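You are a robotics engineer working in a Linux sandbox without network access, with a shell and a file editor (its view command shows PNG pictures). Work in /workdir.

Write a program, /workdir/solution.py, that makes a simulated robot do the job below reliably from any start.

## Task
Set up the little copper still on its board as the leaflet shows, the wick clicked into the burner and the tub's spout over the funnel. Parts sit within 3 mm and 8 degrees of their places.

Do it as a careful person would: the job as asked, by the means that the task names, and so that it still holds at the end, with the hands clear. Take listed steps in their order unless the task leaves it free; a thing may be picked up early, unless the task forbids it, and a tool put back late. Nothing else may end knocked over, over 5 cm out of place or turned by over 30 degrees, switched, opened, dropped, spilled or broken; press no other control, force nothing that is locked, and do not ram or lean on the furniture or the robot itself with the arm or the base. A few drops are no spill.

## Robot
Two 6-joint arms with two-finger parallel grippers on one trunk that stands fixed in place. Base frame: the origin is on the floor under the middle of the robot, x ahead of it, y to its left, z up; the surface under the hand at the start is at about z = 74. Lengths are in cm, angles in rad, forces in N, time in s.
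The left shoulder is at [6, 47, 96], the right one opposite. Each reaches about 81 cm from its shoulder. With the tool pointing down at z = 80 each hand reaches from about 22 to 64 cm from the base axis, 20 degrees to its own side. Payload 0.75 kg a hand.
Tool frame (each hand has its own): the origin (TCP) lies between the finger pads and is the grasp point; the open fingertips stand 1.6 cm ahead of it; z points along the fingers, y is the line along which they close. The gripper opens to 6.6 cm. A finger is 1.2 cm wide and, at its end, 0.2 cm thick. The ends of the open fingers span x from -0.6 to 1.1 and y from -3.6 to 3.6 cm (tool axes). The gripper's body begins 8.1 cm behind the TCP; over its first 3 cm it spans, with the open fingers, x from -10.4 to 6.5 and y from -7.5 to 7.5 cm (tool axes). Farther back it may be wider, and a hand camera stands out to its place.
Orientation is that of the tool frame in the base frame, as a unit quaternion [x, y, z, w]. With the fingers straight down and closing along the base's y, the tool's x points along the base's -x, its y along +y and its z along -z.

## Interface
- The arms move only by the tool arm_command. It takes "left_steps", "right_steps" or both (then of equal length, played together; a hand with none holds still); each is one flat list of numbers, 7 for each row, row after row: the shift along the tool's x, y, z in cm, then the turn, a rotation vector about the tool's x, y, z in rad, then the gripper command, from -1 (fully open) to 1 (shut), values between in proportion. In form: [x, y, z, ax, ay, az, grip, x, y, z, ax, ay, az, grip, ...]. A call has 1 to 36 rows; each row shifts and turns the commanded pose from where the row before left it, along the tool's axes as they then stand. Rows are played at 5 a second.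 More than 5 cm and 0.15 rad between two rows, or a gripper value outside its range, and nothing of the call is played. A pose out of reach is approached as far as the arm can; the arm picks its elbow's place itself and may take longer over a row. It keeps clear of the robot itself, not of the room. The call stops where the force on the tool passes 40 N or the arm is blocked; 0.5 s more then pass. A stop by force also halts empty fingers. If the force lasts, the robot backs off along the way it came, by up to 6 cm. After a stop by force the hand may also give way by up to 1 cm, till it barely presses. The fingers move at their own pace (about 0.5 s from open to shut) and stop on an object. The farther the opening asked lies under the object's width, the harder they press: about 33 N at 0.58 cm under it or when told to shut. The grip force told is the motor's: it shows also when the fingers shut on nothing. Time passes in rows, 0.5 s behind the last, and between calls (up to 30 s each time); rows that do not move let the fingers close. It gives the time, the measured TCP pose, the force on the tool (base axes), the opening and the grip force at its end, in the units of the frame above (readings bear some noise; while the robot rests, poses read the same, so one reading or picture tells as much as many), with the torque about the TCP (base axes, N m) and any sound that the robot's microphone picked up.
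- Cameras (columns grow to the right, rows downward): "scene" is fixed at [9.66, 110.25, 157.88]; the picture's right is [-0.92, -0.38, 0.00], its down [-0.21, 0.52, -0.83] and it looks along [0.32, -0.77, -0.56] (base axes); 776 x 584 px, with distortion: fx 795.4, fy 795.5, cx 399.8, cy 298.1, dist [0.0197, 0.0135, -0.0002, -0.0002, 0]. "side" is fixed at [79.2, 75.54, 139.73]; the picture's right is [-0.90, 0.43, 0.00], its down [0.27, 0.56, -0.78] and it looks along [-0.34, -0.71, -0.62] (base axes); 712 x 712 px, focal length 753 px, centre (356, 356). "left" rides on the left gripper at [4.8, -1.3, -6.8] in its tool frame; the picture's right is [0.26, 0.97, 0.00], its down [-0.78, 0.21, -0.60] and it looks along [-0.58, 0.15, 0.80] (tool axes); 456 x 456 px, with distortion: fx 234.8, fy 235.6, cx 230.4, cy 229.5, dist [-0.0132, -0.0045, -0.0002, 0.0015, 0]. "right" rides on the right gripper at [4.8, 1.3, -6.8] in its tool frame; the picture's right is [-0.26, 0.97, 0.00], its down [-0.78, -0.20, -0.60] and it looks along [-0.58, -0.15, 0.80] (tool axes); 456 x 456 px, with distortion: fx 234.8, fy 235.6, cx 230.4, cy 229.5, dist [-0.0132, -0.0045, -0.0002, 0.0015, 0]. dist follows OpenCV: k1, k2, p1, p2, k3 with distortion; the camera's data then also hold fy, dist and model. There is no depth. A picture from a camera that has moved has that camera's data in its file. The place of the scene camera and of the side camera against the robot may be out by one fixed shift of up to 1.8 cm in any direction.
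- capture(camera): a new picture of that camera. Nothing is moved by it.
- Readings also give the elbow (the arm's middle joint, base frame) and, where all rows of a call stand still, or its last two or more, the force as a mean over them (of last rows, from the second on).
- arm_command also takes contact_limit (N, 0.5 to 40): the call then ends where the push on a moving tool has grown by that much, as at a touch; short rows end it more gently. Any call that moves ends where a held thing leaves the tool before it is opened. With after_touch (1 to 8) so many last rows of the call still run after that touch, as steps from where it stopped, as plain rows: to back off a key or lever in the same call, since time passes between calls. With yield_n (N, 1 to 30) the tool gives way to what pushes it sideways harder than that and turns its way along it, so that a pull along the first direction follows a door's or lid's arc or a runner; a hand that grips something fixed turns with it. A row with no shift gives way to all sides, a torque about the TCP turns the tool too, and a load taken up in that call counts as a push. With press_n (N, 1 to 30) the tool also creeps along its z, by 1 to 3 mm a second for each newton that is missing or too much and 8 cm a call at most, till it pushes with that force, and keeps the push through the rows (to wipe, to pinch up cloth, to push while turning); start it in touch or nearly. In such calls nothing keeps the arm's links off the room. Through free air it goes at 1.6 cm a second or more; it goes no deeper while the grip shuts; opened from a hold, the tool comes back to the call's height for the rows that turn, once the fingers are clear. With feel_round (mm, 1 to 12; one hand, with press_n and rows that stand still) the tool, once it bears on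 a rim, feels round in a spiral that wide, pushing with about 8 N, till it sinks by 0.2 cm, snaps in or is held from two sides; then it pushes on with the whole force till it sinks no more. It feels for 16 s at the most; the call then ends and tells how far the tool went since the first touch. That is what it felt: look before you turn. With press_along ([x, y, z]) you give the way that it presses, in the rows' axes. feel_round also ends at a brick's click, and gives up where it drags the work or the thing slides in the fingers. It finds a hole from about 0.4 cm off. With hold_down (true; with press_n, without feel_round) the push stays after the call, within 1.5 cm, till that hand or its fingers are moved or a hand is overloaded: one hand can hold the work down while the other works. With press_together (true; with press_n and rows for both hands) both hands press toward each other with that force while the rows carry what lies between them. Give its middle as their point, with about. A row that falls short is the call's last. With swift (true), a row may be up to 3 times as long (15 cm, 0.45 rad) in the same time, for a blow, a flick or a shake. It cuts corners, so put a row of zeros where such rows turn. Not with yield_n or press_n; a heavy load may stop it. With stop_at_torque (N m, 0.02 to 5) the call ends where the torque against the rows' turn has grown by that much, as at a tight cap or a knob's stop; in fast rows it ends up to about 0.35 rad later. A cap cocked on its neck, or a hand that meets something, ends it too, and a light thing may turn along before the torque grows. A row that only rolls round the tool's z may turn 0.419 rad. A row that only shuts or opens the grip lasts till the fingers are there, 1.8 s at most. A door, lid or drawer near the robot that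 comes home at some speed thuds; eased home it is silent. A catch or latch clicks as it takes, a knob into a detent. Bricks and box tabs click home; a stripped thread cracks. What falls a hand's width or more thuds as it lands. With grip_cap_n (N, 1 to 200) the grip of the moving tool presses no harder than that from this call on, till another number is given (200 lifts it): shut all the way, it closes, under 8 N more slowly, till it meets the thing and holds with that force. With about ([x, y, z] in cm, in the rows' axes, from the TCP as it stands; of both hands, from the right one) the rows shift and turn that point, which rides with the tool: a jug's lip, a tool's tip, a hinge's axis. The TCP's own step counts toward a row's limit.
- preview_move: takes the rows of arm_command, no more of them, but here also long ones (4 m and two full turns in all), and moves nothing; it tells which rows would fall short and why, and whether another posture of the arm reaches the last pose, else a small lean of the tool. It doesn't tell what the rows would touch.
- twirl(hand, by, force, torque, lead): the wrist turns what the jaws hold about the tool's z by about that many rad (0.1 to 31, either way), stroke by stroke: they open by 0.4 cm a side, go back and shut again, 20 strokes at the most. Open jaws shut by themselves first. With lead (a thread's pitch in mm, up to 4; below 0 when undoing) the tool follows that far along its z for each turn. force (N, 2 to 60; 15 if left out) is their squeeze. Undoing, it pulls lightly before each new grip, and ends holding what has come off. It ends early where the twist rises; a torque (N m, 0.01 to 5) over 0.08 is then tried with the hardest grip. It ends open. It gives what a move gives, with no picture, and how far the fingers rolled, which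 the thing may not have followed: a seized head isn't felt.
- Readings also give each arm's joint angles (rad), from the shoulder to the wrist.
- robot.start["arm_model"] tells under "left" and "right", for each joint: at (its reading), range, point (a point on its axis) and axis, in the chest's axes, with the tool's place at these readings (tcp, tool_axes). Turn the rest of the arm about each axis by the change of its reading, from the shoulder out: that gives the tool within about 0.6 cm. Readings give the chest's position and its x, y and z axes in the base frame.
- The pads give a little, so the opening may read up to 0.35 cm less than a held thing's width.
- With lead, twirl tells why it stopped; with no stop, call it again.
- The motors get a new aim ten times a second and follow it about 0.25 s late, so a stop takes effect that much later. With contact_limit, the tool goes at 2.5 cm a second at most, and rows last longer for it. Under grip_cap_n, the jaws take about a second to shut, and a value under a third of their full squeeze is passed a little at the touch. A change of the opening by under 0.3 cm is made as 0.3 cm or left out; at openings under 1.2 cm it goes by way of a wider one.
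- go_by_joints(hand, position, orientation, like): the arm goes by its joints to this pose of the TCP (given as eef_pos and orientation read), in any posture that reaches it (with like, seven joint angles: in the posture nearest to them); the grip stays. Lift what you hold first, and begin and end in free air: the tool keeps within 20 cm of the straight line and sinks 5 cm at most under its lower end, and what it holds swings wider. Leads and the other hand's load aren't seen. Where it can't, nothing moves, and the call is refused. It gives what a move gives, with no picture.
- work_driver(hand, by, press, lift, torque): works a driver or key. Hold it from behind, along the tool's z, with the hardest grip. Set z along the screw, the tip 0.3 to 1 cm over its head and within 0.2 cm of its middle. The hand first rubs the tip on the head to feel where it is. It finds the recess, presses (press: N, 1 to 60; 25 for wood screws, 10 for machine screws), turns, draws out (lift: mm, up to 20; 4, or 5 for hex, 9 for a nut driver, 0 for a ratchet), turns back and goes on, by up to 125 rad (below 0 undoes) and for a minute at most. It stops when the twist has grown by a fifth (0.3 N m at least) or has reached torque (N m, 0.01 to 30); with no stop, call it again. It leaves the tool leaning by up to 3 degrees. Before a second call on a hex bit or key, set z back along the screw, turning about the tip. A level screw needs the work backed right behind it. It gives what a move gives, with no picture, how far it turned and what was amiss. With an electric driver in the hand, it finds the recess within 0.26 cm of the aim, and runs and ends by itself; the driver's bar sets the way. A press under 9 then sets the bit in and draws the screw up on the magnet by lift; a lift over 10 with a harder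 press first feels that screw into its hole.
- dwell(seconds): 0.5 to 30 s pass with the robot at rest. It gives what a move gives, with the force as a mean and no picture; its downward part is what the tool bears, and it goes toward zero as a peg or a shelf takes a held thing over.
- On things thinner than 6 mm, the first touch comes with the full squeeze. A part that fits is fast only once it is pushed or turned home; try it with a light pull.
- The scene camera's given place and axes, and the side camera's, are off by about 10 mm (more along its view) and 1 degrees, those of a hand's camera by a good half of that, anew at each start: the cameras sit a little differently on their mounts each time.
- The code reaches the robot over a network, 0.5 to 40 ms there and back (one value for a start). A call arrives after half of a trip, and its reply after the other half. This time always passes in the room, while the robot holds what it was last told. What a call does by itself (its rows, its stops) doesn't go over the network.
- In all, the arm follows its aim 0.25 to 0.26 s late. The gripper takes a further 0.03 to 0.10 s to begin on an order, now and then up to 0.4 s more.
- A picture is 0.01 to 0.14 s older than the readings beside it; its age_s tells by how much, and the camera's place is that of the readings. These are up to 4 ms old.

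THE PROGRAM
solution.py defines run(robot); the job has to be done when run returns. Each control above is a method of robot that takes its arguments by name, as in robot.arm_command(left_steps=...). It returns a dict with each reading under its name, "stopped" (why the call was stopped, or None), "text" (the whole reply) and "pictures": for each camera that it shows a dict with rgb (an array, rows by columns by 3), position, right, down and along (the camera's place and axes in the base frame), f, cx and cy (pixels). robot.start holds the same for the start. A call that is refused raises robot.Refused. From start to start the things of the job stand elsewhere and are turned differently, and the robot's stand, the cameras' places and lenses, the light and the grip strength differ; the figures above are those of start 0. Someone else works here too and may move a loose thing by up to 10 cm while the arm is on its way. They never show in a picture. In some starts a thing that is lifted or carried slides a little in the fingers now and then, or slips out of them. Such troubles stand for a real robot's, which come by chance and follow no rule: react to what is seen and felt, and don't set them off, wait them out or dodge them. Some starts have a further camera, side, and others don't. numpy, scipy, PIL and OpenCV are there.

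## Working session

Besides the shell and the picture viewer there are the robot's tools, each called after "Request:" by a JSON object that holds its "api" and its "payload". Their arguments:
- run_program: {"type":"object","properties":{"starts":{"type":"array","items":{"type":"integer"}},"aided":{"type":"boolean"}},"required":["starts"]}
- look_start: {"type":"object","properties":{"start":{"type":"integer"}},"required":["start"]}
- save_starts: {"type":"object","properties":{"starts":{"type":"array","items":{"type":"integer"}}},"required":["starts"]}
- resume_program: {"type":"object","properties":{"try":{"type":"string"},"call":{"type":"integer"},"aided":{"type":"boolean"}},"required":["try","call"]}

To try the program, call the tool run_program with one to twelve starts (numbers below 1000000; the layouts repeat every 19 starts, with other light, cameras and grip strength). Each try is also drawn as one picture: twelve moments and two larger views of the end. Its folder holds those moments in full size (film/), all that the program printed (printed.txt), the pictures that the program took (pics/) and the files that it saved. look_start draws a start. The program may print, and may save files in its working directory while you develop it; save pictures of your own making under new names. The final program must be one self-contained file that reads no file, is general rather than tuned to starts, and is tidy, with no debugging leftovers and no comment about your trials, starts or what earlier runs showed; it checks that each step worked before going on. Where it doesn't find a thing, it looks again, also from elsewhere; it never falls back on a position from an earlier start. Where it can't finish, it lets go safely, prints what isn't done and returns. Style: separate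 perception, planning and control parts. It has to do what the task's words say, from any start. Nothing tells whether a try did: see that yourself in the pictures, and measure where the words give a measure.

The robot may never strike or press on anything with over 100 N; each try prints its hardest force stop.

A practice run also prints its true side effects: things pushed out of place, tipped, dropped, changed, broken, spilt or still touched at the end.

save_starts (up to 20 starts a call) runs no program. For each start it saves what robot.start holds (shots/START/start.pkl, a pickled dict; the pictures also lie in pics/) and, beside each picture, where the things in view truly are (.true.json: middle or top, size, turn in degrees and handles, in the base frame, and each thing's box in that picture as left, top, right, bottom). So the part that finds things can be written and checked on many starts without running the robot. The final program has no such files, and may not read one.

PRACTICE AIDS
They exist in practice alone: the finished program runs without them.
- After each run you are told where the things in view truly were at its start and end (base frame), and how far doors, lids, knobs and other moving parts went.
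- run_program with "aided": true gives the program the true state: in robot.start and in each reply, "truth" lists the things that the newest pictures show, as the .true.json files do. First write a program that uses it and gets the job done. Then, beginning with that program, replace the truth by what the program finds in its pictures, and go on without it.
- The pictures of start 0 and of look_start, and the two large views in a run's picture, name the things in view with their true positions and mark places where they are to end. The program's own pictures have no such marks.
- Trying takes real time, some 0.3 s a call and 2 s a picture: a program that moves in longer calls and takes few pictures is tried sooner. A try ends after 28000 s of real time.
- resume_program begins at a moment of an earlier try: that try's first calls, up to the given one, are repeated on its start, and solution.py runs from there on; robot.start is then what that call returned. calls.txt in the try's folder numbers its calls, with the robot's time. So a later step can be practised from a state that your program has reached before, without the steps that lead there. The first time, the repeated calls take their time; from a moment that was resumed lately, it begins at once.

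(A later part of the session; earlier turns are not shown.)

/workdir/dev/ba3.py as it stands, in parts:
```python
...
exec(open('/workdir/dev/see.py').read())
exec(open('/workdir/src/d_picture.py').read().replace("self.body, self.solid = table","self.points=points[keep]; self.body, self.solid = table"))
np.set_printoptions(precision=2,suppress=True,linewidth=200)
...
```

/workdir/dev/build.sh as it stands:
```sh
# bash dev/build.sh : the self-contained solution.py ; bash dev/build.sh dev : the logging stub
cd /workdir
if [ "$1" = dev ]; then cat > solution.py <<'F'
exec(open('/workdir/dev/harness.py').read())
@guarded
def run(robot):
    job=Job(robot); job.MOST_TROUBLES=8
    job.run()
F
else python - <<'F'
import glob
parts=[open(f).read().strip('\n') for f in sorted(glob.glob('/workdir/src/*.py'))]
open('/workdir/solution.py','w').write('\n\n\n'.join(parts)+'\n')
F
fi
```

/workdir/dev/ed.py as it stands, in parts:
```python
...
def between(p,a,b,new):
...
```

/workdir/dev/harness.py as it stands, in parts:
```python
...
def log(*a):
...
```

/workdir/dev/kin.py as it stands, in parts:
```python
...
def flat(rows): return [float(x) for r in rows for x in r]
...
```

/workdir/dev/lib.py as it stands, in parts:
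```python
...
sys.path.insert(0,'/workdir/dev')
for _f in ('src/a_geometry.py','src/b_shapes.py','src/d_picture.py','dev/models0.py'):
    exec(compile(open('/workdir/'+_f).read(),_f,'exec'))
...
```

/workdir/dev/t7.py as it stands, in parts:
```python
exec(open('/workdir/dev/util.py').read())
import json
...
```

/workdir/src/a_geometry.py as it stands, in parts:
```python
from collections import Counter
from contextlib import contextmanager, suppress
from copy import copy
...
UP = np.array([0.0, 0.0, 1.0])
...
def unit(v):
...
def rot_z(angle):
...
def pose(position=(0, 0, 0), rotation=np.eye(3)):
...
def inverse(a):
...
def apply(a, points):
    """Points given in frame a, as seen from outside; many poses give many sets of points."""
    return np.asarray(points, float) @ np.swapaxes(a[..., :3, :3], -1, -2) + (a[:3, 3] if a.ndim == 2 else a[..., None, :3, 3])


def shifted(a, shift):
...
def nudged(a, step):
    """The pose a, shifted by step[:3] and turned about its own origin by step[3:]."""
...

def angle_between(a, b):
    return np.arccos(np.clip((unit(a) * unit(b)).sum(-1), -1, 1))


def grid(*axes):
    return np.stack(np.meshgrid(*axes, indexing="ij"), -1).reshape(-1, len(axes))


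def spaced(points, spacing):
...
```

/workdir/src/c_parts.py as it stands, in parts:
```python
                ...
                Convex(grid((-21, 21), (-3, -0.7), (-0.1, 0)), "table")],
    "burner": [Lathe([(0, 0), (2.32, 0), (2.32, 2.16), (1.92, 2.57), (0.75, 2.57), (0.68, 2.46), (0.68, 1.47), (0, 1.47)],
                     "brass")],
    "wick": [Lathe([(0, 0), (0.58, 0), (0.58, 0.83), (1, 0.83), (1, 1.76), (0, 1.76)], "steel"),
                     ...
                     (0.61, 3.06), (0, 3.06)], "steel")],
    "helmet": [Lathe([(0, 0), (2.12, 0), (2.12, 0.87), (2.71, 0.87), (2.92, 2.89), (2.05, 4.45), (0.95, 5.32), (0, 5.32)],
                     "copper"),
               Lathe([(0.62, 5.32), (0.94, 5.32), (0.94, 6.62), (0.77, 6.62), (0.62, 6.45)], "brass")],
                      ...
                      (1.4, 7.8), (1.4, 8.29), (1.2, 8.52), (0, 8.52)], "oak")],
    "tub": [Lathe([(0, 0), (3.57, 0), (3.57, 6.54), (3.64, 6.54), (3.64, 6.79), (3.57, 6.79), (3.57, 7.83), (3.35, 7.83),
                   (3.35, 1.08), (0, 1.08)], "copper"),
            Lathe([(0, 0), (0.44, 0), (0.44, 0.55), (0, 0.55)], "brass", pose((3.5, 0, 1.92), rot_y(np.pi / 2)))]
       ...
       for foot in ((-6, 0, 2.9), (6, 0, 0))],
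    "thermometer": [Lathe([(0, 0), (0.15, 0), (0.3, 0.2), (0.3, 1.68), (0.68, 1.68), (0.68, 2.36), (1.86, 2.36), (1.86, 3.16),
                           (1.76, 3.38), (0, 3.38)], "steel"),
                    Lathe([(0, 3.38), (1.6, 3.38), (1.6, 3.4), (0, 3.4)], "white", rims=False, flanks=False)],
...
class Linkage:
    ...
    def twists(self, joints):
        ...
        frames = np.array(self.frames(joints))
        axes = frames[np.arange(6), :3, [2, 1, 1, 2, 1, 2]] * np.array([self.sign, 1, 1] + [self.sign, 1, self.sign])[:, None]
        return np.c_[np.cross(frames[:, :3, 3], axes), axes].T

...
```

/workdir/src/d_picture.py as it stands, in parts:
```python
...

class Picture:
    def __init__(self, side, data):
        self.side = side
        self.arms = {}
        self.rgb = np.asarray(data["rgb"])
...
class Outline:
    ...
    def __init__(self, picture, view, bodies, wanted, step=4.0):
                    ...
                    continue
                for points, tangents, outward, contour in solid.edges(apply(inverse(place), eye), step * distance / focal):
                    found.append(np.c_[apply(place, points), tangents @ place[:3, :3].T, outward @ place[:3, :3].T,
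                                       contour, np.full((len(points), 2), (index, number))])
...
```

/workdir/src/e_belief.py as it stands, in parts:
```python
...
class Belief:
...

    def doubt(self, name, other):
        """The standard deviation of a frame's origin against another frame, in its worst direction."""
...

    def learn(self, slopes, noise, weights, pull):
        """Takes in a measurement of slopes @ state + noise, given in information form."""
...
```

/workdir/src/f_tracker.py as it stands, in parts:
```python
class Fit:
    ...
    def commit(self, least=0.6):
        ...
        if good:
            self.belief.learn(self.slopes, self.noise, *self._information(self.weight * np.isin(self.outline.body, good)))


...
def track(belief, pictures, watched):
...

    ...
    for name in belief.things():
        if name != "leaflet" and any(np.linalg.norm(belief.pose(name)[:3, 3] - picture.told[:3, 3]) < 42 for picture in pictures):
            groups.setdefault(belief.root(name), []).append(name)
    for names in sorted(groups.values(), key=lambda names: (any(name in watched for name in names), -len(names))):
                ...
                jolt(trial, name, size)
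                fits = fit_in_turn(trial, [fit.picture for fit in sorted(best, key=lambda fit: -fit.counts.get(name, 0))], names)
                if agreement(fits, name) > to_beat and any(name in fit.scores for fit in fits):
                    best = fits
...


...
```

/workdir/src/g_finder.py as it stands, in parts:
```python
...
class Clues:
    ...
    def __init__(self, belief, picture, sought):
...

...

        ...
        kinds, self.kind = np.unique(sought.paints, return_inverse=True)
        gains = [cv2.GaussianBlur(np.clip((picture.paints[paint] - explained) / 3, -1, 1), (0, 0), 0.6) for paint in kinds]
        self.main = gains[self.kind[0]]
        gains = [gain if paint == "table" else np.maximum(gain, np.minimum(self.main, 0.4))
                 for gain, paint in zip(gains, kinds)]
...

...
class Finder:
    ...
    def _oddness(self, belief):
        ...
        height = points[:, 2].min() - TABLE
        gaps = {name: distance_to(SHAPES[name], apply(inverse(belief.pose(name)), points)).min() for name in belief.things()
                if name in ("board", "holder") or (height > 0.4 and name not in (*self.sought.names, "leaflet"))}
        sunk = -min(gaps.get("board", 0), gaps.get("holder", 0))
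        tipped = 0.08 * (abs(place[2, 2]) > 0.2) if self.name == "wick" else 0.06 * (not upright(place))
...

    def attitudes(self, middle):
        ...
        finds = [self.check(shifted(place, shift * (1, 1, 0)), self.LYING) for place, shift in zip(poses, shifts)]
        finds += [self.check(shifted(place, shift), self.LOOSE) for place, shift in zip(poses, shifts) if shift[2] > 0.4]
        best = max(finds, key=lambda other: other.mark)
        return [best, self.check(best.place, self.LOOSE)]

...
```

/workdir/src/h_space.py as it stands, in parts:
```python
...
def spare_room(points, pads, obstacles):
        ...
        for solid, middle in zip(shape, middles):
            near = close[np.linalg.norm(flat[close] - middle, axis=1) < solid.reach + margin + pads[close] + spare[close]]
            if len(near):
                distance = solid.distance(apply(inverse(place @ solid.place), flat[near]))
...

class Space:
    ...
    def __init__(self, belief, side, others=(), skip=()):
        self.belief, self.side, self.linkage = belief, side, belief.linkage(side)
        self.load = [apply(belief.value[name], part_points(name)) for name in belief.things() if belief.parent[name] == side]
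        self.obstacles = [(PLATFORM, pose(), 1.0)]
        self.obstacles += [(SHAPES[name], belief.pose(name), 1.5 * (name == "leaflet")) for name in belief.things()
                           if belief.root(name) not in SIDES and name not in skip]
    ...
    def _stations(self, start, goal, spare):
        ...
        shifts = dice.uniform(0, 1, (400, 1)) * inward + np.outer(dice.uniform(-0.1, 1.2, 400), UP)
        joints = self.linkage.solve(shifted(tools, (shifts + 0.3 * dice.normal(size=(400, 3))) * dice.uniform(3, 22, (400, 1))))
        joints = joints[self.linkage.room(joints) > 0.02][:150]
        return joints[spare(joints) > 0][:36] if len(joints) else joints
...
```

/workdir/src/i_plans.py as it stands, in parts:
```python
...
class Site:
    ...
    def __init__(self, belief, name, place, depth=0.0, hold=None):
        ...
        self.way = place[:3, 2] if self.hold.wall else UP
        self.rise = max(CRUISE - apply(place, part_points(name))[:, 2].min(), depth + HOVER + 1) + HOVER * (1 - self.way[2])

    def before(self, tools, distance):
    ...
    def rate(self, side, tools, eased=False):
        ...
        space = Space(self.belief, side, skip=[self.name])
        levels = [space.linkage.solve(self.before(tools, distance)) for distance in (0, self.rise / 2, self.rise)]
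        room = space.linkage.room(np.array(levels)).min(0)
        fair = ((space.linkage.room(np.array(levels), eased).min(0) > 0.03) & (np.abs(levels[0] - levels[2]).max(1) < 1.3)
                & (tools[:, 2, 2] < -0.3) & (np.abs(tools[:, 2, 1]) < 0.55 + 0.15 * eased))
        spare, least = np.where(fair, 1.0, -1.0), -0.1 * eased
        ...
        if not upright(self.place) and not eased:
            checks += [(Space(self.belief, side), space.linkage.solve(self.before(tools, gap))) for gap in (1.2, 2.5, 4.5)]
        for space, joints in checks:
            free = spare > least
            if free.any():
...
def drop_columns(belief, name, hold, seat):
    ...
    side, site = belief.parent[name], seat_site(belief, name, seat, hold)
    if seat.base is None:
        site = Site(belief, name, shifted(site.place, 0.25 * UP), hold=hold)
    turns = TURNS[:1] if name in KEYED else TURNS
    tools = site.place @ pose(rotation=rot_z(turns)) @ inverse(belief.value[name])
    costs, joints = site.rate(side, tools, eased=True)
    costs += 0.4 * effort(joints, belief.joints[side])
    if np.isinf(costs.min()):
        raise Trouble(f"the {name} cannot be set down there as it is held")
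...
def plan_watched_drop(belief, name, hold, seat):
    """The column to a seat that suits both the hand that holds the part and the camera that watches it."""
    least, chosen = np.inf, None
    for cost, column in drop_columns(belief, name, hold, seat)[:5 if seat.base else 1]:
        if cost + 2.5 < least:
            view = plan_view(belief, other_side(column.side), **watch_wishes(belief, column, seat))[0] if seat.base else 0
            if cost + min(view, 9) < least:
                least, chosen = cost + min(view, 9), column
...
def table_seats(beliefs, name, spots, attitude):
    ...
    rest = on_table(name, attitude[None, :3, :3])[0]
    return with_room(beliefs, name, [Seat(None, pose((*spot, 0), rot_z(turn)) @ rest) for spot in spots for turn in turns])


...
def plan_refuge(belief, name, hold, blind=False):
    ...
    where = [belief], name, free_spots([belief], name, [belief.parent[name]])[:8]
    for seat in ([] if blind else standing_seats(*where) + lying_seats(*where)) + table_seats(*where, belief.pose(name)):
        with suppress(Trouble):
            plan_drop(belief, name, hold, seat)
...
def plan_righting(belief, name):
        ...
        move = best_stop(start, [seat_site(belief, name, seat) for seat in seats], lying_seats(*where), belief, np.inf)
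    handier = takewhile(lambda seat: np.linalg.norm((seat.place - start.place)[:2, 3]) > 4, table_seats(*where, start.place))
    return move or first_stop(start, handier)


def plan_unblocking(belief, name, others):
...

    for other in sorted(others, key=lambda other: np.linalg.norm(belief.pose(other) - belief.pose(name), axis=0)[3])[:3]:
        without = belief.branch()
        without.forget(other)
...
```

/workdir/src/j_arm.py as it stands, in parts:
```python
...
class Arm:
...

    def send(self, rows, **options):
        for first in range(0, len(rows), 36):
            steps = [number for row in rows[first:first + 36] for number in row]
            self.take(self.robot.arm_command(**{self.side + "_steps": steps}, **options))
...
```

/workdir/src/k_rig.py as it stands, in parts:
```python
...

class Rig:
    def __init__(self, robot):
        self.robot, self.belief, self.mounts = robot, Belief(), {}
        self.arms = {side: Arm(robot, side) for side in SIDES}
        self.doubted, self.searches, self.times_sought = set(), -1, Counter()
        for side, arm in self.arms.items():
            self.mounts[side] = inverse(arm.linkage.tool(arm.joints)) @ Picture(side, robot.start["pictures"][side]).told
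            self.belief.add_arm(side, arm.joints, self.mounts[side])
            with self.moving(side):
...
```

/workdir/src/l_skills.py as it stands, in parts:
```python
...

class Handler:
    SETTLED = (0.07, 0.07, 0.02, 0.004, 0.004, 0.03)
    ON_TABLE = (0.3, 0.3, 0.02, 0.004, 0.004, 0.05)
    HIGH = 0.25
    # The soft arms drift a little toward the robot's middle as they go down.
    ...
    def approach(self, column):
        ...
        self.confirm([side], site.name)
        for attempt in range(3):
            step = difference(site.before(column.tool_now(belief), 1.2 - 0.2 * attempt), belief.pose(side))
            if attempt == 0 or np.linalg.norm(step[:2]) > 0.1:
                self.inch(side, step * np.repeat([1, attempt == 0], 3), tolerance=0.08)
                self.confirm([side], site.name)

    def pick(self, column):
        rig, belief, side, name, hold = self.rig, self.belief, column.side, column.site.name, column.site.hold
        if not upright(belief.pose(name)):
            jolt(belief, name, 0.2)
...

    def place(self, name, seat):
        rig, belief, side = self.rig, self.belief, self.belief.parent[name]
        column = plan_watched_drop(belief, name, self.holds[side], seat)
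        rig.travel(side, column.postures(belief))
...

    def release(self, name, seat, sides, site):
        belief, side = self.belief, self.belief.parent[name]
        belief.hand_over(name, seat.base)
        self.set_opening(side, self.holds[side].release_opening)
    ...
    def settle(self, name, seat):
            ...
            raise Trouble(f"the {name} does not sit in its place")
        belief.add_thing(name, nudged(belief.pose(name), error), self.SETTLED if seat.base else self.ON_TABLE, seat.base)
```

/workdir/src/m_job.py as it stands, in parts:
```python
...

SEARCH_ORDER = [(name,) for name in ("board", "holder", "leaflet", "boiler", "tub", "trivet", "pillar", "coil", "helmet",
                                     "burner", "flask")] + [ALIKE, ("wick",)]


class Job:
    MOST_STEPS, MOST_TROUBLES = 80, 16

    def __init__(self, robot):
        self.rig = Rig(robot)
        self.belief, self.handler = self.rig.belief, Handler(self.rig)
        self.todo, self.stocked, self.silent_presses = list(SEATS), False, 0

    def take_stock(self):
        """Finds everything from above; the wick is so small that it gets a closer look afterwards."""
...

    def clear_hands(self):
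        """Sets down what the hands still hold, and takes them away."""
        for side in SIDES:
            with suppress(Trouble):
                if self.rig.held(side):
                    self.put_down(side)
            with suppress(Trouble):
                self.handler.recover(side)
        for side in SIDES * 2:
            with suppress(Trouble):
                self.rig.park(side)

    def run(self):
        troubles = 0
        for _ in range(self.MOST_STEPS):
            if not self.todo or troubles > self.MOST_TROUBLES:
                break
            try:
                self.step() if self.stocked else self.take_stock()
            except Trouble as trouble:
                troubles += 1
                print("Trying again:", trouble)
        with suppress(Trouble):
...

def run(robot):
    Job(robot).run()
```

```bash
cd /workdir && cp -r src /tmp/src_before_tidy && python - <<'F'
from dev.ed import sub,between
sub('src/a_geometry.py',
'from collections import Counter\n',
'''"""Sets up the little copper still on its board.

Perception fits the edges of the kit's shapes to the hand cameras' pictures; one Kalman filter keeps the things' poses
together with the arms' and the cameras' errors. Planning picks for each part a hand, a grip, if need be a stop on the
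way, and a view from which the other hand's camera watches it go in. Control moves the soft arms in small steps, looks
after each one, and reports what did not work; the job then finds the things again and goes on from what it sees.
"""

from collections import Counter
''',
'''    return np.asarray(points, float) @ np.swapaxes(a[..., :3, :3], -1, -2) + (a[:3, 3] if a.ndim == 2 else a[..., None, :3, 3])
''','''    origin = a[:3, 3] if a.ndim == 2 else a[..., None, :3, 3]
    return np.asarray(points, float) @ np.swapaxes(a[..., :3, :3], -1, -2) + origin
''',
'''def angle_between(a, b):
    return np.arccos(np.clip((unit(a) * unit(b)).sum(-1), -1, 1))


''','')
between('src/e_belief.py','    def doubt(self','    def learn(','')
open('dev/util.py','a').write('''
def angle_between(a, b):
    return np.arccos(np.clip((unit(a) * unit(b)).sum(-1), -1, 1))
def _doubt(self, name, other):
    slopes = self.relative(name, other)[:3]
    return np.sqrt(np.linalg.eigvalsh(slopes @ self.cov @ slopes.T)[-1])
Belief.doubt=_doubt
''')
sub('src/c_parts.py',
'''(0.68, 2.46), (0.68, 1.47), (0, 1.47)],
                     "brass")],''','''(0.68, 2.46), (0.68, 1.47),
                      (0, 1.47)], "brass")],''',
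'''(2.05, 4.45), (0.95, 5.32), (0, 5.32)],
                     "copper"),''','''(2.05, 4.45), (0.95, 5.32),
                      (0, 5.32)], "copper"),''',
'''(3.57, 6.79), (3.57, 7.83), (3.35, 7.83),
                   (3.35, 1.08)''','''(3.57, 6.79), (3.57, 7.83),
                   (3.35, 7.83), (3.35, 1.08)''',
'''(1.86, 2.36), (1.86, 3.16),
                           (1.76, 3.38)''','''(1.86, 2.36),
                           (1.86, 3.16), (1.76, 3.38)''',
'''        axes = frames[np.arange(6), :3, [2, 1, 1, 2, 1, 2]] * np.array([self.sign, 1, 1] + [self.sign, 1, self.sign])[:, None]
''','''        signs = np.array([self.sign, 1, 1, self.sign, 1, self.sign])
        axes = frames[np.arange(6), :3, [2, 1, 1, 2, 1, 2]] * signs[:, None]
''')
sub('src/d_picture.py',
'''                for points, tangents, outward, contour in solid.edges(apply(inverse(place), eye), step * distance / focal):
''','''                edges = solid.edges(apply(inverse(place), eye), step * distance / focal)
                for points, tangents, outward, contour in edges:
''',
'''class Picture:
''','''class Picture:
    """A hand camera's picture with its lens; told is the camera's pose as the robot gives it."""

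''')
sub('src/f_tracker.py',
'''            self.belief.learn(self.slopes, self.noise, *self._information(self.weight * np.isin(self.outline.body, good)))
''','''            weight = self.weight * np.isin(self.outline.body, good)
            self.belief.learn(self.slopes, self.noise, *self._information(weight))
''',
'''        if name != "leaflet" and any(np.linalg.norm(belief.pose(name)[:3, 3] - picture.told[:3, 3]) < 42 for picture in pictures):
''','''        nearest = min(np.linalg.norm(belief.pose(name)[:3, 3] - picture.told[:3, 3]) for picture in pictures)
        if name != "leaflet" and nearest < 42:
''',
'''                fits = fit_in_turn(trial, [fit.picture for fit in sorted(best, key=lambda fit: -fit.counts.get(name, 0))], names)
''','''                clearest_first = [fit.picture for fit in sorted(best, key=lambda fit: -fit.counts.get(name, 0))]
                fits = fit_in_turn(trial, clearest_first, names)
''')
sub('src/g_finder.py',
'''        gains = [cv2.GaussianBlur(np.clip((picture.paints[paint] - explained) / 3, -1, 1), (0, 0), 0.6) for paint in kinds]
''','''        gains = [cv2.GaussianBlur(np.clip((picture.paints[paint] - explained) / 3, -1, 1), (0, 0), 0.6)
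                 for paint in kinds]
''',
'''        gaps = {name: distance_to(SHAPES[name], apply(inverse(belief.pose(name)), points)).min() for name in belief.things()
''','''        gaps = {name: distance_to(SHAPES[name], apply(inverse(belief.pose(name)), points)).min()
                for name in belief.things()
''',
'''        finds += [self.check(shifted(place, shift), self.LOOSE) for place, shift in zip(poses, shifts) if shift[2] > 0.4]
''','''        finds += [self.check(shifted(place, shift), self.LOOSE)
                  for place, shift in zip(poses, shifts) if shift[2] > 0.4]
''')
sub('src/h_space.py',
'''            near = close[np.linalg.norm(flat[close] - middle, axis=1) < solid.reach + margin + pads[close] + spare[close]]
''','''            within = solid.reach + margin + pads[close] + spare[close]
            near = close[np.linalg.norm(flat[close] - middle, axis=1) < within]
''',
'''        self.load = [apply(belief.value[name], part_points(name)) for name in belief.things() if belief.parent[name] == side]
''','''        self.load = [apply(belief.value[name], part_points(name))
                     for name in belief.things() if belief.parent[name] == side]
''',
'''        joints = self.linkage.solve(shifted(tools, (shifts + 0.3 * dice.normal(size=(400, 3))) * dice.uniform(3, 22, (400, 1))))
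''','''        shifts = (shifts + 0.3 * dice.normal(size=(400, 3))) * dice.uniform(3, 22, (400, 1))
        joints = self.linkage.solve(shifted(tools, shifts))
''')
sub('src/i_plans.py',
'''        self.rise = max(CRUISE - apply(place, part_points(name))[:, 2].min(), depth + HOVER + 1) + HOVER * (1 - self.way[2])
''','''        foot = apply(place, part_points(name))[:, 2].min()
        self.rise = max(CRUISE - foot, depth + HOVER + 1) + HOVER * (1 - self.way[2])
''',
'''        levels = [space.linkage.solve(self.before(tools, distance)) for distance in (0, self.rise / 2, self.rise)]
        room = space.linkage.room(np.array(levels)).min(0)
        fair = ((space.linkage.room(np.array(levels), eased).min(0) > 0.03) & (np.abs(levels[0] - levels[2]).max(1) < 1.3)
''','''        levels = np.array([space.linkage.solve(self.before(tools, gap)) for gap in (0, self.rise / 2, self.rise)])
        room = space.linkage.room(levels).min(0)
        fair = ((space.linkage.room(levels, eased).min(0) > 0.03) & (np.abs(levels[0] - levels[2]).max(1) < 1.3)
''',
'''            checks += [(Space(self.belief, side), space.linkage.solve(self.before(tools, gap))) for gap in (1.2, 2.5, 4.5)]
''','''            checks += [(Space(self.belief, side), space.linkage.solve(self.before(tools, gap)))
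                       for gap in (1.2, 2.5, 4.5)]
''',
'''    least, chosen = np.inf, None
    for cost, column in drop_columns(belief, name, hold, seat)[:5 if seat.base else 1]:
        if cost + 2.5 < least:
            view = plan_view(belief, other_side(column.side), **watch_wishes(belief, column, seat))[0] if seat.base else 0
''','''    if seat.base is None:
        return plan_drop(belief, name, hold, seat)
    least, chosen = np.inf, None
    for cost, column in drop_columns(belief, name, hold, seat)[:5]:
        if cost + 2.5 < least:
            view = plan_view(belief, other_side(column.side), **watch_wishes(belief, column, seat))[0]
''',
'''    return with_room(beliefs, name, [Seat(None, pose((*spot, 0), rot_z(turn)) @ rest) for spot in spots for turn in turns])
''','''    seats = [Seat(None, pose((*spot, 0), rot_z(turn)) @ rest) for spot in spots for turn in turns]
    return with_room(beliefs, name, seats)
''',
'''    for seat in ([] if blind else standing_seats(*where) + lying_seats(*where)) + table_seats(*where, belief.pose(name)):
''','''    steady = [] if blind else standing_seats(*where) + lying_seats(*where)
    for seat in steady + table_seats(*where, belief.pose(name)):
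''',
'''    handier = takewhile(lambda seat: np.linalg.norm((seat.place - start.place)[:2, 3]) > 4, table_seats(*where, start.place))
''','''    handier = takewhile(lambda seat: np.linalg.norm((seat.place - start.place)[:2, 3]) > 4,
                        table_seats(*where, start.place))
''',
'''    for other in sorted(others, key=lambda other: np.linalg.norm(belief.pose(other) - belief.pose(name), axis=0)[3])[:3]:
''','''    for other in sorted(others, key=lambda other: np.linalg.norm((belief.pose(other) - belief.pose(name))[:3, 3]))[:3]:
''')
sub('src/k_rig.py',
'''            self.mounts[side] = inverse(arm.linkage.tool(arm.joints)) @ Picture(side, robot.start["pictures"][side]).told
''','''            self.mounts[side] = inverse(arm.tool) @ Picture(side, robot.start["pictures"][side]).told
''',
'''class Rig:
''','''class Rig:
    """Keeps the belief in step with the arms; doubted lists the things that did not show where they should."""

''')
sub('src/j_arm.py',
'''    def send(self, rows, **options):
''','''    def send(self, rows, **options):
        """Plays rows; after a stop the arm is told to stay where it is."""
''')
sub('src/l_skills.py',
'''class Handler:
''','''class Handler:
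    """The hands' skills; each looks whether it has worked, and raises Trouble if not."""

''',
'''            for attempt in range(3):
                self.lower(name, seat, sides, bias + height * UP, caught=attempt > 0)
                if -self.lacking(name, seat, 0)[2] < max(height, 0) + (0.8 if end < height < seat.depth - 1 else self.HIGH):
''','''            slack = 0.8 if end < height < seat.depth - 1 else self.HIGH
            for attempt in range(3):
                self.lower(name, seat, sides, bias + height * UP, caught=attempt > 0)
                if -self.lacking(name, seat, 0)[2] < max(height, 0) + slack:
''',
'''        belief.add_thing(name, nudged(belief.pose(name), error), self.SETTLED if seat.base else self.ON_TABLE, seat.base)
''','''        spread = self.SETTLED if seat.base else self.ON_TABLE
        belief.add_thing(name, nudged(belief.pose(name), error), spread, seat.base)
''',
'''    def pick(self, column):
''','''    def pick(self, column):
        """Grips a part at the foot of a column and lifts it."""
''',
'''    def place(self, name, seat):
''','''    def place(self, name, seat):
        """Brings a held part to a seat, watched by both cameras, and lets it go there."""
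''',
'''    def release(self, name, seat, sides, site):
''','''    def release(self, name, seat, sides, site):
        """Opens the fingers, takes the hand away and looks whether the part stays."""
''')
sub('src/m_job.py',
'''SEARCH_ORDER = [(name,) for name in ("board", "holder", "leaflet", "boiler", "tub", "trivet", "pillar", "coil", "helmet",
                                     "burner", "flask")] + [ALIKE, ("wick",)]
''','''SEARCH_ORDER = [(name,) for name in ("board", "holder", "leaflet", "boiler", "tub", "trivet", "pillar", "coil",
                                     "helmet", "burner", "flask")] + [ALIKE, ("wick",)]


def worked(action, *arguments):
    """Tells whether an action went well. No fault may end the program, since a hand may still hold a part."""
    try:
        action(*arguments)
    except Exception as fault:
        print("A step did not work:", fault)
        return False
    return True
''',
'''class Job:
''','''class Job:
    """Seats the parts in the leaflet's order; todo lists those that are still to come."""

''')
between('src/m_job.py','    def clear_hands(self):','def run(robot):','''    def clear_hands(self):
        """Sets down what the hands still hold, and takes them away."""
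        for side in SIDES:
            if self.rig.held(side):
                worked(self.put_down, side)
            worked(self.handler.recover, side)
        for side in SIDES * 2:
            worked(self.rig.park, side)

    def run(self):
        troubles = 0
        for _ in range(self.MOST_STEPS):
            if not self.todo or troubles > self.MOST_TROUBLES:
                break
            troubles += not worked(self.step if self.stocked else self.take_stock)
        if not self.todo:
            worked(self.inspect)
        self.clear_hands()
        print("Not done: " + ", ".join(self.todo) if self.todo else "The still is set up.")


''')
F
awk 'length>120{print FILENAME":"FNR": "$0}' src/*.py; cat dev/load.py; sed -n 1,200p src/m_job.py | tail -50
```

```text
import glob,sys,pickle,os,time
for _f in sorted(glob.glob('/workdir/src/*.py')):
    exec(compile(open(_f).read(),_f,'exec'))
np.set_printoptions(precision=1,suppress=True,linewidth=170)
        """Sets a held part down on a free place; failing that, it is lowered by touch."""
        name = self.rig.held(side)
        try:
            self.handler.place(name, plan_refuge(self.belief, name, self.handler.holds[side]))
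        except Trouble:
            if self.rig.held(side):
                self.handler.give_up(name)
            raise

    def click_wick(self):
        if not self.handler.press_wick():
            self.silent_presses += 1
            if self.silent_presses < 3:
                raise Trouble("the wick has not clicked")
            print("Not sure: the wick was pressed hard, but no click was heard")

    def inspect(self):
        """Looks the finished still over from both ends."""
        watched, scores = ["boiler", "helmet", "flask", "funnel", "tub", "pipe", "thermometer"], {}
        for target in ("thermometer", "funnel"):
            for side in islice(self.rig.vantages(target, 26), 1):
                for name, score in self.rig.look([side], watched).items():
                    scores[name] = max(score, scores.get(name, 0))
        for name in watched + ["spout"]:
            if scores.get(name, 1) < 0.5 or (name in SEATS and not sits_on(self.belief, name, SEATS[name])):
                print(f"Not sure: the {name} does not seem to be in its place any more")

    def clear_hands(self):
        """Sets down what the hands still hold, and takes them away."""
        for side in SIDES:
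            if self.rig.held(side):
                worked(self.put_down, side)
            worked(self.handler.recover, side)
        for side in SIDES * 2:
            worked(self.rig.park, side)

    def run(self):
        troubles = 0
        for _ in range(self.MOST_STEPS):
            if not self.todo or troubles > self.MOST_TROUBLES:
                break
            troubles += not worked(self.step if self.stocked else self.take_stock)
        if not self.todo:
            worked(self.inspect)
        self.clear_hands()
        print("Not done: " + ", ".join(self.todo) if self.todo else "The still is set up.")


def run(robot):
    Job(robot).run()
```

```bash
cd /workdir && cat >> dev/harness.py <<'F'
_worked=worked
def worked(action,*a):
    def g():
        try: action(*a)
        except Trouble: raise
        except Exception: log('FAULT',traceback.format_exc()); raise
    return _worked(g)
F
bash dev/build.sh && python -c "
import ast;ast.parse(open('/workdir/solution.py').read())" && cp solution.py dev/final_055.py && bash dev/build.sh dev && cat solution.py && OMP_NUM_THREADS=1 python dev/t7.py 99 7 3 && grep -E "^(7|3) " /tmp/after.txt; cat dev/ev.py
```

```text
exec(open('/workdir/dev/harness.py').read())
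@guarded
def run(robot):
    job=Job(robot); job.MOST_TROUBLES=8
    job.run()
7  bur l20(4) wic l60(2) tri l20(6) boi l20(2) sie l28(3) hel l20(2) fla r10(4) fun r10(4) pil r20(3) tub r28(3) coi r28(3) pip l36(1) the l36(2) 20
3  bur l36(3) wic l46[P0.09]->36,8/s-25 wic l15->36,14/s0 wic l60(2) tri l28(7) boi l36(2) sie l36(3) hel l36(2) fla r20[D0.09]->36,10 fla l20(3) fun r20->36,8 fun l20(3) pil r52(2) tub r36(3) coi r44(2) pip l15->34,10/135 pip r44(1) the l44(2) 50
3  bur l36(3) wic l46[P0.09]->36,8/s-25 wic l15->36,14/s0 wic l60(2) tri l28(7) boi l36(2) sie l36(3) hel l36(2) fla r20[D0.09]->36,10 fla l20(3) fun r20->36,8 fun l20(3) pil r52(2) tub r36(3) coi r44(2) pip l15->34,10/135 pip r44(1) the l44(2) 47
7  bur l20(4) wic l60(2) tri l20(6) boi l20(2) sie l28(3) hel l20(2) fla r10(4) fun r10(4) pil r20(3) tub r28(3) coi r28(3) pip l36(1) the l36(2) 17
# errors of the parts against the board's plan and against their bases; python dev/ev.py RUN...
exec(open('/workdir/dev/util.py').read())
def judge(T):
    B=Belief(); out=[]
    for n,p in T.items(): B.add_thing(n,p)
    for n,s in SEATS.items():
        if n not in T: out.append(n[:3]+' ??'); continue
        ideal=seat_pose(foreseen(B,n),s); e=misplacement(n,ideal,T[n]); r=seat_error(B,n,s)
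        a,b,t=np.linalg.norm(e[:3]),np.linalg.norm(r[:3]),np.linalg.norm(e[3:])/DEG
        out.append('%s%s %.0f/%.0f'%('**' if max(a,b)>.26 or t>5 else '',n[:3],100*a,100*b)+(' %.0f°'%t if t>2 else ''))
    return ' '.join(out)
if __name__=='__main__':
  for run in sys.argv[1:]:
    print(run,judge(pickle.load(open(f'/workdir/runs/{run}/truth.pkl','rb'))))
```

Request:
{"api": "run_program", "payload": {"starts": [402,412,415,403,404,405,411,416], "aided": true}}

```text
start 402: the program ran to its end; ended at 1127 s after 1038 calls; force stops 0; side effects: none; picture: runs/055_start402/film.png
truly, at the start (base frame, cm): still board middle [46.2, 2.2, 75.5], turned 87.0 degrees; spirit burner middle [34.5, 42.6, 75.3], turned 109.0 degrees; iron trivet middle [37.0, 28.2, 77.1], turned 94.0 degrees; copper boiler middle [55.7, 28.3, 78.4], turned 155.0 degrees; mash sieve middle [38.9, 51.4, 75.6], turned -25.0 degrees; copper helmet middle [58.9, 45.3, 77.3], turned 161.0 degrees; oak pillar middle [49.4, -27.7, 78.3], turned -178.0 degrees; cooling tub middle [35.9, -45.5, 77.9], turned 120.0 degrees; copper coil middle [64.8, -25.3, 78.2], turned 86.0 degrees; swan neck pipe middle [30.7, 0.0, 79.5], turned -87.0 degrees; dial thermometer middle [62.8, 13.2, 75.7], turned -31.0 degrees; blue flask middle [40.5, -20.2, 76.8], turned 79.0 degrees; small funnel middle [49.4, -18.6, 75.5], turned -101.0 degrees; wick plug middle [62.8, 4.2, 75.0], turned 1.0 degrees; pipe holder middle [30.5, 3.0, 76.5], turned -87.0 degrees
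truly, at the end (base frame, cm): still board middle [46.2, 2.2, 75.5], turned 87.0 degrees; spirit burner middle [45.7, -5.8, 76.7], turned -159.0 degrees; iron trivet middle [45.8, -5.9, 78.5], turned 158.0 degrees; copper boiler middle [45.8, -5.9, 85.4], turned 83.0 degrees; mash sieve middle [45.7, -5.8, 89.9], turned -179.0 degrees; copper helmet middle [45.8, -5.9, 92.3], turned 65.0 degrees; oak pillar middle [46.5, 6.1, 79.6], turned -116.0 degrees; cooling tub middle [46.5, 8.3, 87.1], turned 87.0 degrees; copper coil middle [46.4, 6.1, 88.5], turned 152.0 degrees; swan neck pipe middle [46.0, 0.2, 96.0], turned 87.0 degrees; dial thermometer middle [45.9, -2.2, 100.6], turned -31.0 degrees; blue flask middle [46.8, 13.6, 78.2], turned 145.0 degrees; small funnel middle [46.8, 13.6, 81.4], turned -75.0 degrees; wick plug middle [45.7, -5.8, 78.4], turned 111.0 degrees
A step did not work: the funnel is not where it was believed to be
The still is set up.

start 412: the program ran to its end; ended at 1062 s after 912 calls; force stops 0; side effects: none; picture: runs/055_start412/film.png
truly, at the start (base frame, cm): still board middle [49.7, 5.9, 75.5], turned -93.0 degrees; spirit burner middle [35.0, 39.4, 75.3], turned -124.0 degrees; iron trivet middle [45.0, 31.8, 77.1], turned -13.0 degrees; copper boiler middle [58.0, 29.3, 78.4], turned -5.0 degrees; mash sieve middle [60.0, 38.9, 75.6], turned -95.0 degrees; copper helmet middle [68.3, 45.2, 77.3], turned 96.0 degrees; oak pillar middle [62.1, -33.0, 78.3], turned 90.0 degrees; cooling tub middle [58.3, -18.9, 77.9], turned -5.0 degrees; copper coil middle [36.1, -33.9, 78.2], turned -142.0 degrees; swan neck pipe middle [33.5, 7.0, 79.5], turned -91.0 degrees; dial thermometer middle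 [66.8, 12.3, 75.7], turned 166.0 degrees; blue flask middle [39.5, -21.7, 76.8], turned -1.0 degrees; small funnel middle [47.0, -36.0, 75.5], turned -65.0 degrees; wick plug middle [35.7, 31.6, 75.0], turned -95.0 degrees; pipe holder middle [33.6, 10.0, 76.5], turned -91.0 degrees
truly, at the end (base frame, cm): still board middle [49.7, 5.9, 75.5], turned -93.0 degrees; spirit burner middle [50.1, 13.9, 76.7], turned 77.0 degrees; iron trivet middle [50.1, 13.9, 78.5], turned -43.0 degrees; copper boiler middle [50.2, 13.9, 85.4], turned -37.0 degrees; mash sieve middle [50.2, 13.8, 89.9], turned -135.0 degrees; copper helmet middle [50.3, 13.9, 92.3], turned 94.0 degrees; oak pillar middle [49.5, 2.0, 79.6], turned 128.0 degrees; cooling tub middle [49.2, -0.1, 87.1], turned -94.0 degrees; copper coil middle [49.4, 2.1, 88.5], turned 1.0 degrees; swan neck pipe middle [49.8, 8.0, 96.0], turned -95.0 degrees; dial thermometer middle [50.0, 10.3, 100.6], turned -140.0 degrees; blue flask middle [49.1, -5.5, 78.2], turned -4.0 degrees; small funnel middle [49.1, -5.5, 81.4], turned 45.0 degrees; wick plug middle [50.1, 13.9, 78.4], turned 77.0 degrees; pipe holder middle [33.3, 10.2, 76.5], turned -90.0 degrees
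A step did not work: the left arm stopped: stopped in row 11 (left hand): the held thing left the tool; the commanded pose is now the measured one
A step did not work: the right arm stopped: stopped in row 4 (right hand): the held thing left the tool; the commanded pose is now the measured one
A step did not work: the left arm stopped: stopped in row 1 (left hand): the held thing left the tool; the commanded pose is now the measured one
The still is set up.

start 415: the program ran to its end; ended at 1189 s after 1163 calls; force stops 0; side effects: none; picture: runs/055_start415/film.png
truly, at the start (base frame, cm): still board middle [56.6, 9.8, 75.5], turned 116.0 degrees; spirit burner middle [49.3, 48.5, 75.3], turned -119.0 degrees; iron trivet middle [35.4, 35.7, 77.1], turned -172.0 degrees; copper boiler middle [56.8, 35.4, 78.4], turned 86.0 degrees; mash sieve middle [41.1, 54.3, 75.6], turned 139.0 degrees; copper helmet middle [58.6, 55.5, 77.3], turned -107.0 degrees; oak pillar middle [54.6, -34.9, 78.3], turned -109.0 degrees; cooling tub middle [63.8, -17.0, 77.9], turned 111.0 degrees; copper coil middle [43.1, -30.6, 78.2], turned -119.0 degrees; swan neck pipe middle [37.8, 3.4, 79.5], turned -83.0 degrees; dial thermometer middle [38.6, 14.1, 76.5], turned 94.0 degrees; blue flask middle [45.1, -20.4, 76.8], turned -9.0 degrees; small funnel middle [47.8, -12.6, 75.5], turned 136.0 degrees; wick plug middle [68.3, 31.7, 75.0], turned 155.0 degrees; pipe holder middle [37.4, 6.4, 76.5], turned -83.0 degrees
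truly, at the end (base frame, cm): still board middle [56.6, 9.8, 75.5], turned 116.0 degrees; spirit burner middle [60.0, 2.7, 76.7], turned 148.0 degrees; iron trivet middle [60.1, 2.6, 78.5], turned 35.0 degrees; copper boiler middle [60.0, 2.5, 85.4], turned -17.0 degrees; mash sieve middle [59.9, 2.5, 89.9], turned -14.0 degrees; copper helmet middle [59.9, 2.5, 92.3], turned 136.0 degrees; oak pillar middle [54.9, 13.4, 79.6], turned -53.0 degrees; cooling tub middle [54.0, 15.4, 87.1], turned 116.0 degrees; copper coil middle [54.8, 13.4, 88.5], turned -90.0 degrees; swan neck pipe middle [57.4, 8.0, 96.0], turned 115.0 degrees; dial thermometer middle [58.3, 5.8, 100.6], turned 122.0 degrees; blue flask middle [51.6, 20.3, 78.2], turned -4.0 degrees; small funnel middle [51.5, 20.2, 81.4], turned 111.0 degrees; wick plug middle [60.0, 2.7, 78.4], turned 130.0 degrees; pipe holder middle [37.2, 6.5, 76.5], turned -83.0 degrees
The still is set up.

start 403: the program ran to its end; ended at 753 s after 719 calls; force stops 0; side effects: none; picture: runs/055_start403/film.png
truly, at the start (base frame, cm): still board middle [52.6, 3.0, 75.5], turned -97.0 degrees; spirit burner middle [43.6, 51.6, 75.3], turned -84.0 degrees; iron trivet middle [43.2, 29.3, 77.1], turned -138.0 degrees; copper boiler middle [59.9, 41.0, 78.4], turned -91.0 degrees; mash sieve middle [34.8, 45.5, 75.6], turned -82.0 degrees; copper helmet middle [54.9, 53.7, 77.3], turned -59.0 degrees; oak pillar middle [55.8, -33.7, 78.3], turned -1.0 degrees; cooling tub middle [33.1, -27.0, 77.9], turned -58.0 degrees; copper coil middle [44.8, -19.2, 78.2], turned -87.0 degrees; swan neck pipe middle [28.6, 0.3, 79.5], turned -90.0 degrees; dial thermometer middle [53.1, 31.7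, 75.7], turned 8.0 degrees; blue flask middle [49.0, -37.2, 76.8], turned -2.0 degrees; small funnel middle [36.3, 14.6, 75.5], turned -117.0 degrees; wick plug middle [30.3, 30.3, 75.0], turned -38.0 degrees; pipe holder middle [28.6, 3.4, 76.5], turned -90.0 degrees; leaflet middle [78.4, 7.3, 87.3], turned -96.0 degrees
truly, at the end (base frame, cm): still board middle [52.6, 3.0, 75.5], turned -97.0 degrees; spirit burner middle [53.5, 11.0, 76.7], turned 151.0 degrees; iron trivet middle [53.6, 10.9, 78.5], turned -138.0 degrees; copper boiler middle [53.6, 11.0, 85.4], turned -126.0 degrees; mash sieve middle [53.6, 10.9, 89.9], turned 151.0 degrees; copper helmet middle [53.5, 10.9, 92.3], turned -146.0 degrees; oak pillar middle [52.1, -0.9, 79.6], turned 57.0 degrees; cooling tub middle [51.9, -3.1, 87.1], turned -97.0 degrees; copper coil middle [52.1, -0.9, 88.5], turned -152.0 degrees; swan neck pipe middle [52.8, 5.0, 96.0], turned -98.0 degrees; dial thermometer middle [53.1, 7.3, 100.6], turned -76.0 degrees; blue flask middle [51.2, -8.4, 78.2], turned -13.0 degrees; small funnel middle [51.1, -8.4, 81.4], turned -118.0 degrees; wick plug middle [53.5, 11.0, 78.4], turned 91.0 degrees
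A step did not work: the helmet is not where it was believed to be
The still is set up.

start 404: the program ran to its end; ended at 884 s after 888 calls; force stops 0; side effects: none; picture: runs/055_start404/film.png
truly, at the start (base frame, cm): still board middle [50.0, 0.4, 75.5], turned -92.0 degrees; spirit burner middle [50.6, 41.7, 75.3], turned 118.0 degrees; iron trivet middle [33.4, 30.5, 77.1], turned -19.0 degrees; copper boiler middle [51.3, 25.8, 78.4], turned -135.0 degrees; mash sieve middle [65.9, 48.6, 75.6], turned 16.0 degrees; copper helmet middle [63.5, 39.8, 77.3], turned -112.0 degrees; oak pillar middle [41.8, -33.1, 78.3], turned -20.0 degrees; cooling tub middle [54.4, -25.3, 77.9], turned 32.0 degrees; copper coil middle [62.0, -10.5, 78.2], turned -174.0 degrees; swan neck pipe middle [31.6, -6.2, 79.5], turned -91.0 degrees; dial thermometer middle [36.0, 12.7, 75.7], turned 27.0 degrees; blue flask middle [30.2, -24.9, 76.8], turned 6.0 degrees; small funnel middle [43.0, -19.6, 75.5], turned -129.0 degrees; wick plug middle [37.2, -7.7, 75.0], turned 38.0 degrees; pipe holder middle [31.6, -3.1, 76.5], turned -91.0 degrees
truly, at the end (base frame, cm): still board middle [50.0, 0.4, 75.5], turned -92.0 degrees; spirit burner middle [50.2, 8.3, 76.7], turned 48.0 degrees; iron trivet middle [50.3, 8.3, 78.5], turned -52.0 degrees; copper boiler middle [50.2, 8.4, 85.4], turned -158.0 degrees; mash sieve middle [50.1, 8.4, 89.9], turned -37.0 degrees; copper helmet middle [50.2, 8.3, 92.3], turned -171.0 degrees; oak pillar middle [49.9, -3.6, 79.6], turned 48.0 degrees; cooling tub middle [49.7, -5.6, 87.1], turned -94.0 degrees; copper coil middle [49.8, -3.6, 88.5], turned -155.0 degrees; swan neck pipe middle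 [49.9, 2.4, 96.0], turned -92.0 degrees; dial thermometer middle [49.9, 4.7, 100.6], turned 68.0 degrees; blue flask middle [49.6, -11.1, 78.2], turned -29.0 degrees; small funnel middle [49.5, -11.1, 81.4], turned -82.0 degrees; wick plug middle [50.2, 8.3, 78.4], turned 164.0 degrees
The still is set up.

start 405: the program ran to its end; ended at 885 s after 824 calls; force stops 0; side effects: none; picture: runs/055_start405/film.png
truly, at the start (base frame, cm): still board middle [45.7, 1.4, 75.5], turned 98.0 degrees; spirit burner middle [33.9, 54.4, 75.3], turned -135.0 degrees; iron trivet middle [38.9, 35.3, 77.1], turned -105.0 degrees; copper boiler middle [57.3, 25.7, 78.4], turned 178.0 degrees; mash sieve middle [34.7, 45.1, 75.6], turned -176.0 degrees; copper helmet middle [68.3, 47.3, 77.3], turned 58.0 degrees; oak pillar middle [41.1, -22.9, 78.3], turned 7.0 degrees; cooling tub middle [56.3, -27.3, 77.9], turned 75.0 degrees; copper coil middle [64.0, 13.7, 78.2], turned -107.0 degrees; swan neck pipe middle [30.8, -3.9, 79.5], turned -92.0 degrees; dial thermometer middle [46.9, 23.4, 75.7], turned -14.0 degrees; blue flask middle [64.5, -16.5, 76.8], turned -85.0 degrees; small funnel middle [33.5, -24.4, 75.5], turned -111.0 degrees; wick plug middle [50.9, 51.3, 75.0], turned 38.0 degrees; pipe holder middle [30.9, -0.8, 76.5], turned -92.0 degrees
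truly, at the end (base frame, cm): still board middle [45.7, 1.4, 75.5], turned 98.0 degrees; spirit burner middle [46.6, -6.6, 76.7], turned 53.0 degrees; iron trivet middle [46.7, -6.6, 78.5], turned 97.0 degrees; copper boiler middle [46.6, -6.5, 85.4], turned 119.0 degrees; mash sieve middle [46.6, -6.4, 89.9], turned 39.0 degrees; copper helmet middle [46.6, -6.5, 92.3], turned -28.0 degrees; oak pillar middle [45.2, 5.3, 79.6], turned 82.0 degrees; cooling tub middle [44.8, 7.4, 87.1], turned 101.0 degrees; copper coil middle [45.2, 5.4, 88.5], turned -119.0 degrees; swan neck pipe middle [45.9, -0.6, 96.0], turned 97.0 degrees; dial thermometer middle [46.2, -2.9, 100.6], turned 46.0 degrees; blue flask middle [44.2, 12.8, 78.2], turned -24.0 degrees; small funnel middle [44.2, 12.8, 81.4], turned 13.0 degrees; wick plug middle [46.6, -6.6, 78.4], turned 55.0 degrees
The still is set up.

start 411: the program ran to its end; ended at 1137 s after 875 calls; force stops 0; side effects: none; picture: runs/055_start411/film.png
truly, at the start (base frame, cm): still board middle [49.3, 6.5, 75.5], turned 102.0 degrees; spirit burner middle [46.0, 51.5, 75.3], turned -4.0 degrees; iron trivet middle [34.6, 37.8, 77.1], turned 138.0 degrees; copper boiler middle [49.4, 33.4, 78.4], turned -101.0 degrees; mash sieve middle [60.3, 52.7, 75.6], turned 167.0 degrees; copper helmet middle [72.5, 41.8, 77.3], turned 8.0 degrees; oak pillar middle [49.7, -36.4, 78.3], turned 177.0 degrees; cooling tub middle [69.0, -23.0, 77.9], turned 146.0 degrees; copper coil middle [33.4, -17.5, 78.2], turned -20.0 degrees; swan neck pipe middle [29.9, 7.7, 79.5], turned -89.0 degrees; dial thermometer middle [29.7, 19.7, 77.0], turned -89.0 degrees; blue flask middle [47.7, -19.0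, 76.8], turned 119.0 degrees; small funnel middle [38.7, -28.2, 75.5], turned -173.0 degrees; wick plug middle [26.3, 1.2, 75.0], turned -61.0 degrees; pipe holder middle [29.9, 10.7, 76.5], turned -89.0 degrees; leaflet middle [70.5, 10.2, 87.3], turned -91.0 degrees
truly, at the end (base frame, cm): still board middle [49.3, 6.5, 75.5], turned 102.0 degrees; spirit burner middle [51.0, -1.4, 76.7], turned -167.0 degrees; iron trivet middle [51.0, -1.4, 78.5], turned 21.0 degrees; copper boiler middle [51.1, -1.4, 85.4], turned 159.0 degrees; mash sieve middle [51.0, -1.4, 89.9], turned 70.0 degrees; copper helmet middle [51.1, -1.4, 92.3], turned -23.0 degrees; oak pillar middle [48.4, 10.5, 79.7], turned -72.0 degrees; cooling tub middle [75.2, -18.6, 77.9], turned 143.0 degrees; copper coil middle [33.4, -17.5, 78.2], turned -20.0 degrees; swan neck pipe middle [34.0, 18.1, 79.1], turned 46.0 degrees; dial thermometer middle [29.7, 19.7, 77.0], turned -89.0 degrees; blue flask middle [46.7, 17.8, 78.2], turned 94.0 degrees; small funnel middle [46.7, 17.7, 81.4], turned -173.0 degrees; wick plug middle [51.0, -1.4, 78.4], turned 121.0 degrees; pipe holder middle [29.8, 10.8, 76.5], turned -89.0 degrees
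A step did not work: the tub is not where it was believed to be
A step did not work: no hand can bring the tub to its place
A step did not work: no hand can bring the tub to its place
A step did not work: no hand can bring the tub to its place
A step did not work: no hand can bring the tub to its place
A step did not work: no hand can bring the tub to its place
A step did not work: no hand can bring the tub to its place
A step did not work: no hand can bring the tub to its place
A step did not work: no hand can bring the tub to its place
Not done: tub, coil, pipe, thermometer

start 416: the program ran to its end; ended at 898 s after 871 calls; force stops 0; side effects: none; picture: runs/055_start416/film.png
truly, at the start (base frame, cm): still board middle [48.5, 9.4, 75.5], turned -91.0 degrees; spirit burner middle [29.1, 46.4, 75.3], turned -27.0 degrees; iron trivet middle [35.7, 34.2, 77.1], turned -169.0 degrees; copper boiler middle [53.6, 35.5, 78.4], turned 0.0 degrees; mash sieve middle [61.6, 23.7, 75.6], turned -14.0 degrees; copper helmet middle [52.7, 55.1, 77.3], turned -131.0 degrees; oak pillar middle [59.0, -12.2, 78.3], turned 93.0 degrees; cooling tub middle [59.7, -31.8, 77.9], turned 124.0 degrees; copper coil middle [45.4, -26.3, 78.2], turned -151.0 degrees; swan neck pipe middle [30.9, 6.3, 79.5], turned -92.0 degrees; dial thermometer middle [36.2, 23.2, 75.7], turned -13.0 degrees; blue flask middle [28.5, -18.6, 76.8], turned -121.0 degrees; small funnel middle [34.0, -38.9, 75.5], turned -162.0 degrees; wick plug middle [62.3, 9.8, 75.0], turned 62.0 degrees; pipe holder middle [31.0, 9.4, 76.5], turned -92.0 degrees
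truly, at the end (base frame, cm): still board middle [48.5, 9.4, 75.5], turned -91.0 degrees; spirit burner middle [48.5, 17.5, 76.7], turned 147.0 degrees; iron trivet middle [48.6, 17.3, 78.5], turned 180.0 degrees; copper boiler middle [48.7, 17.2, 85.4], turned -23.0 degrees; mash sieve middle [48.8, 17.2, 89.9], turned -2.0 degrees; copper helmet middle [48.7, 17.2, 92.3], turned 167.0 degrees; oak pillar middle [48.5, 5.5, 79.6], turned 93.0 degrees; cooling tub middle [48.3, 3.3, 87.1], turned -92.0 degrees; copper coil middle [48.5, 5.4, 88.5], turned 148.0 degrees; swan neck pipe middle [48.6, 11.3, 96.0], turned -91.0 degrees; dial thermometer middle [48.6, 13.7, 100.6], turned -57.0 degrees; blue flask middle [48.3, -2.1, 78.2], turned -172.0 degrees; small funnel middle [48.3, -2.0, 81.4], turned -171.0 degrees; wick plug middle [48.5, 17.5, 78.4], turned 57.0 degrees; pipe holder middle [30.9, 9.4, 76.5], turned -92.0 degrees
A step did not work: the right arm stopped: out of reach
The still is set up.
```

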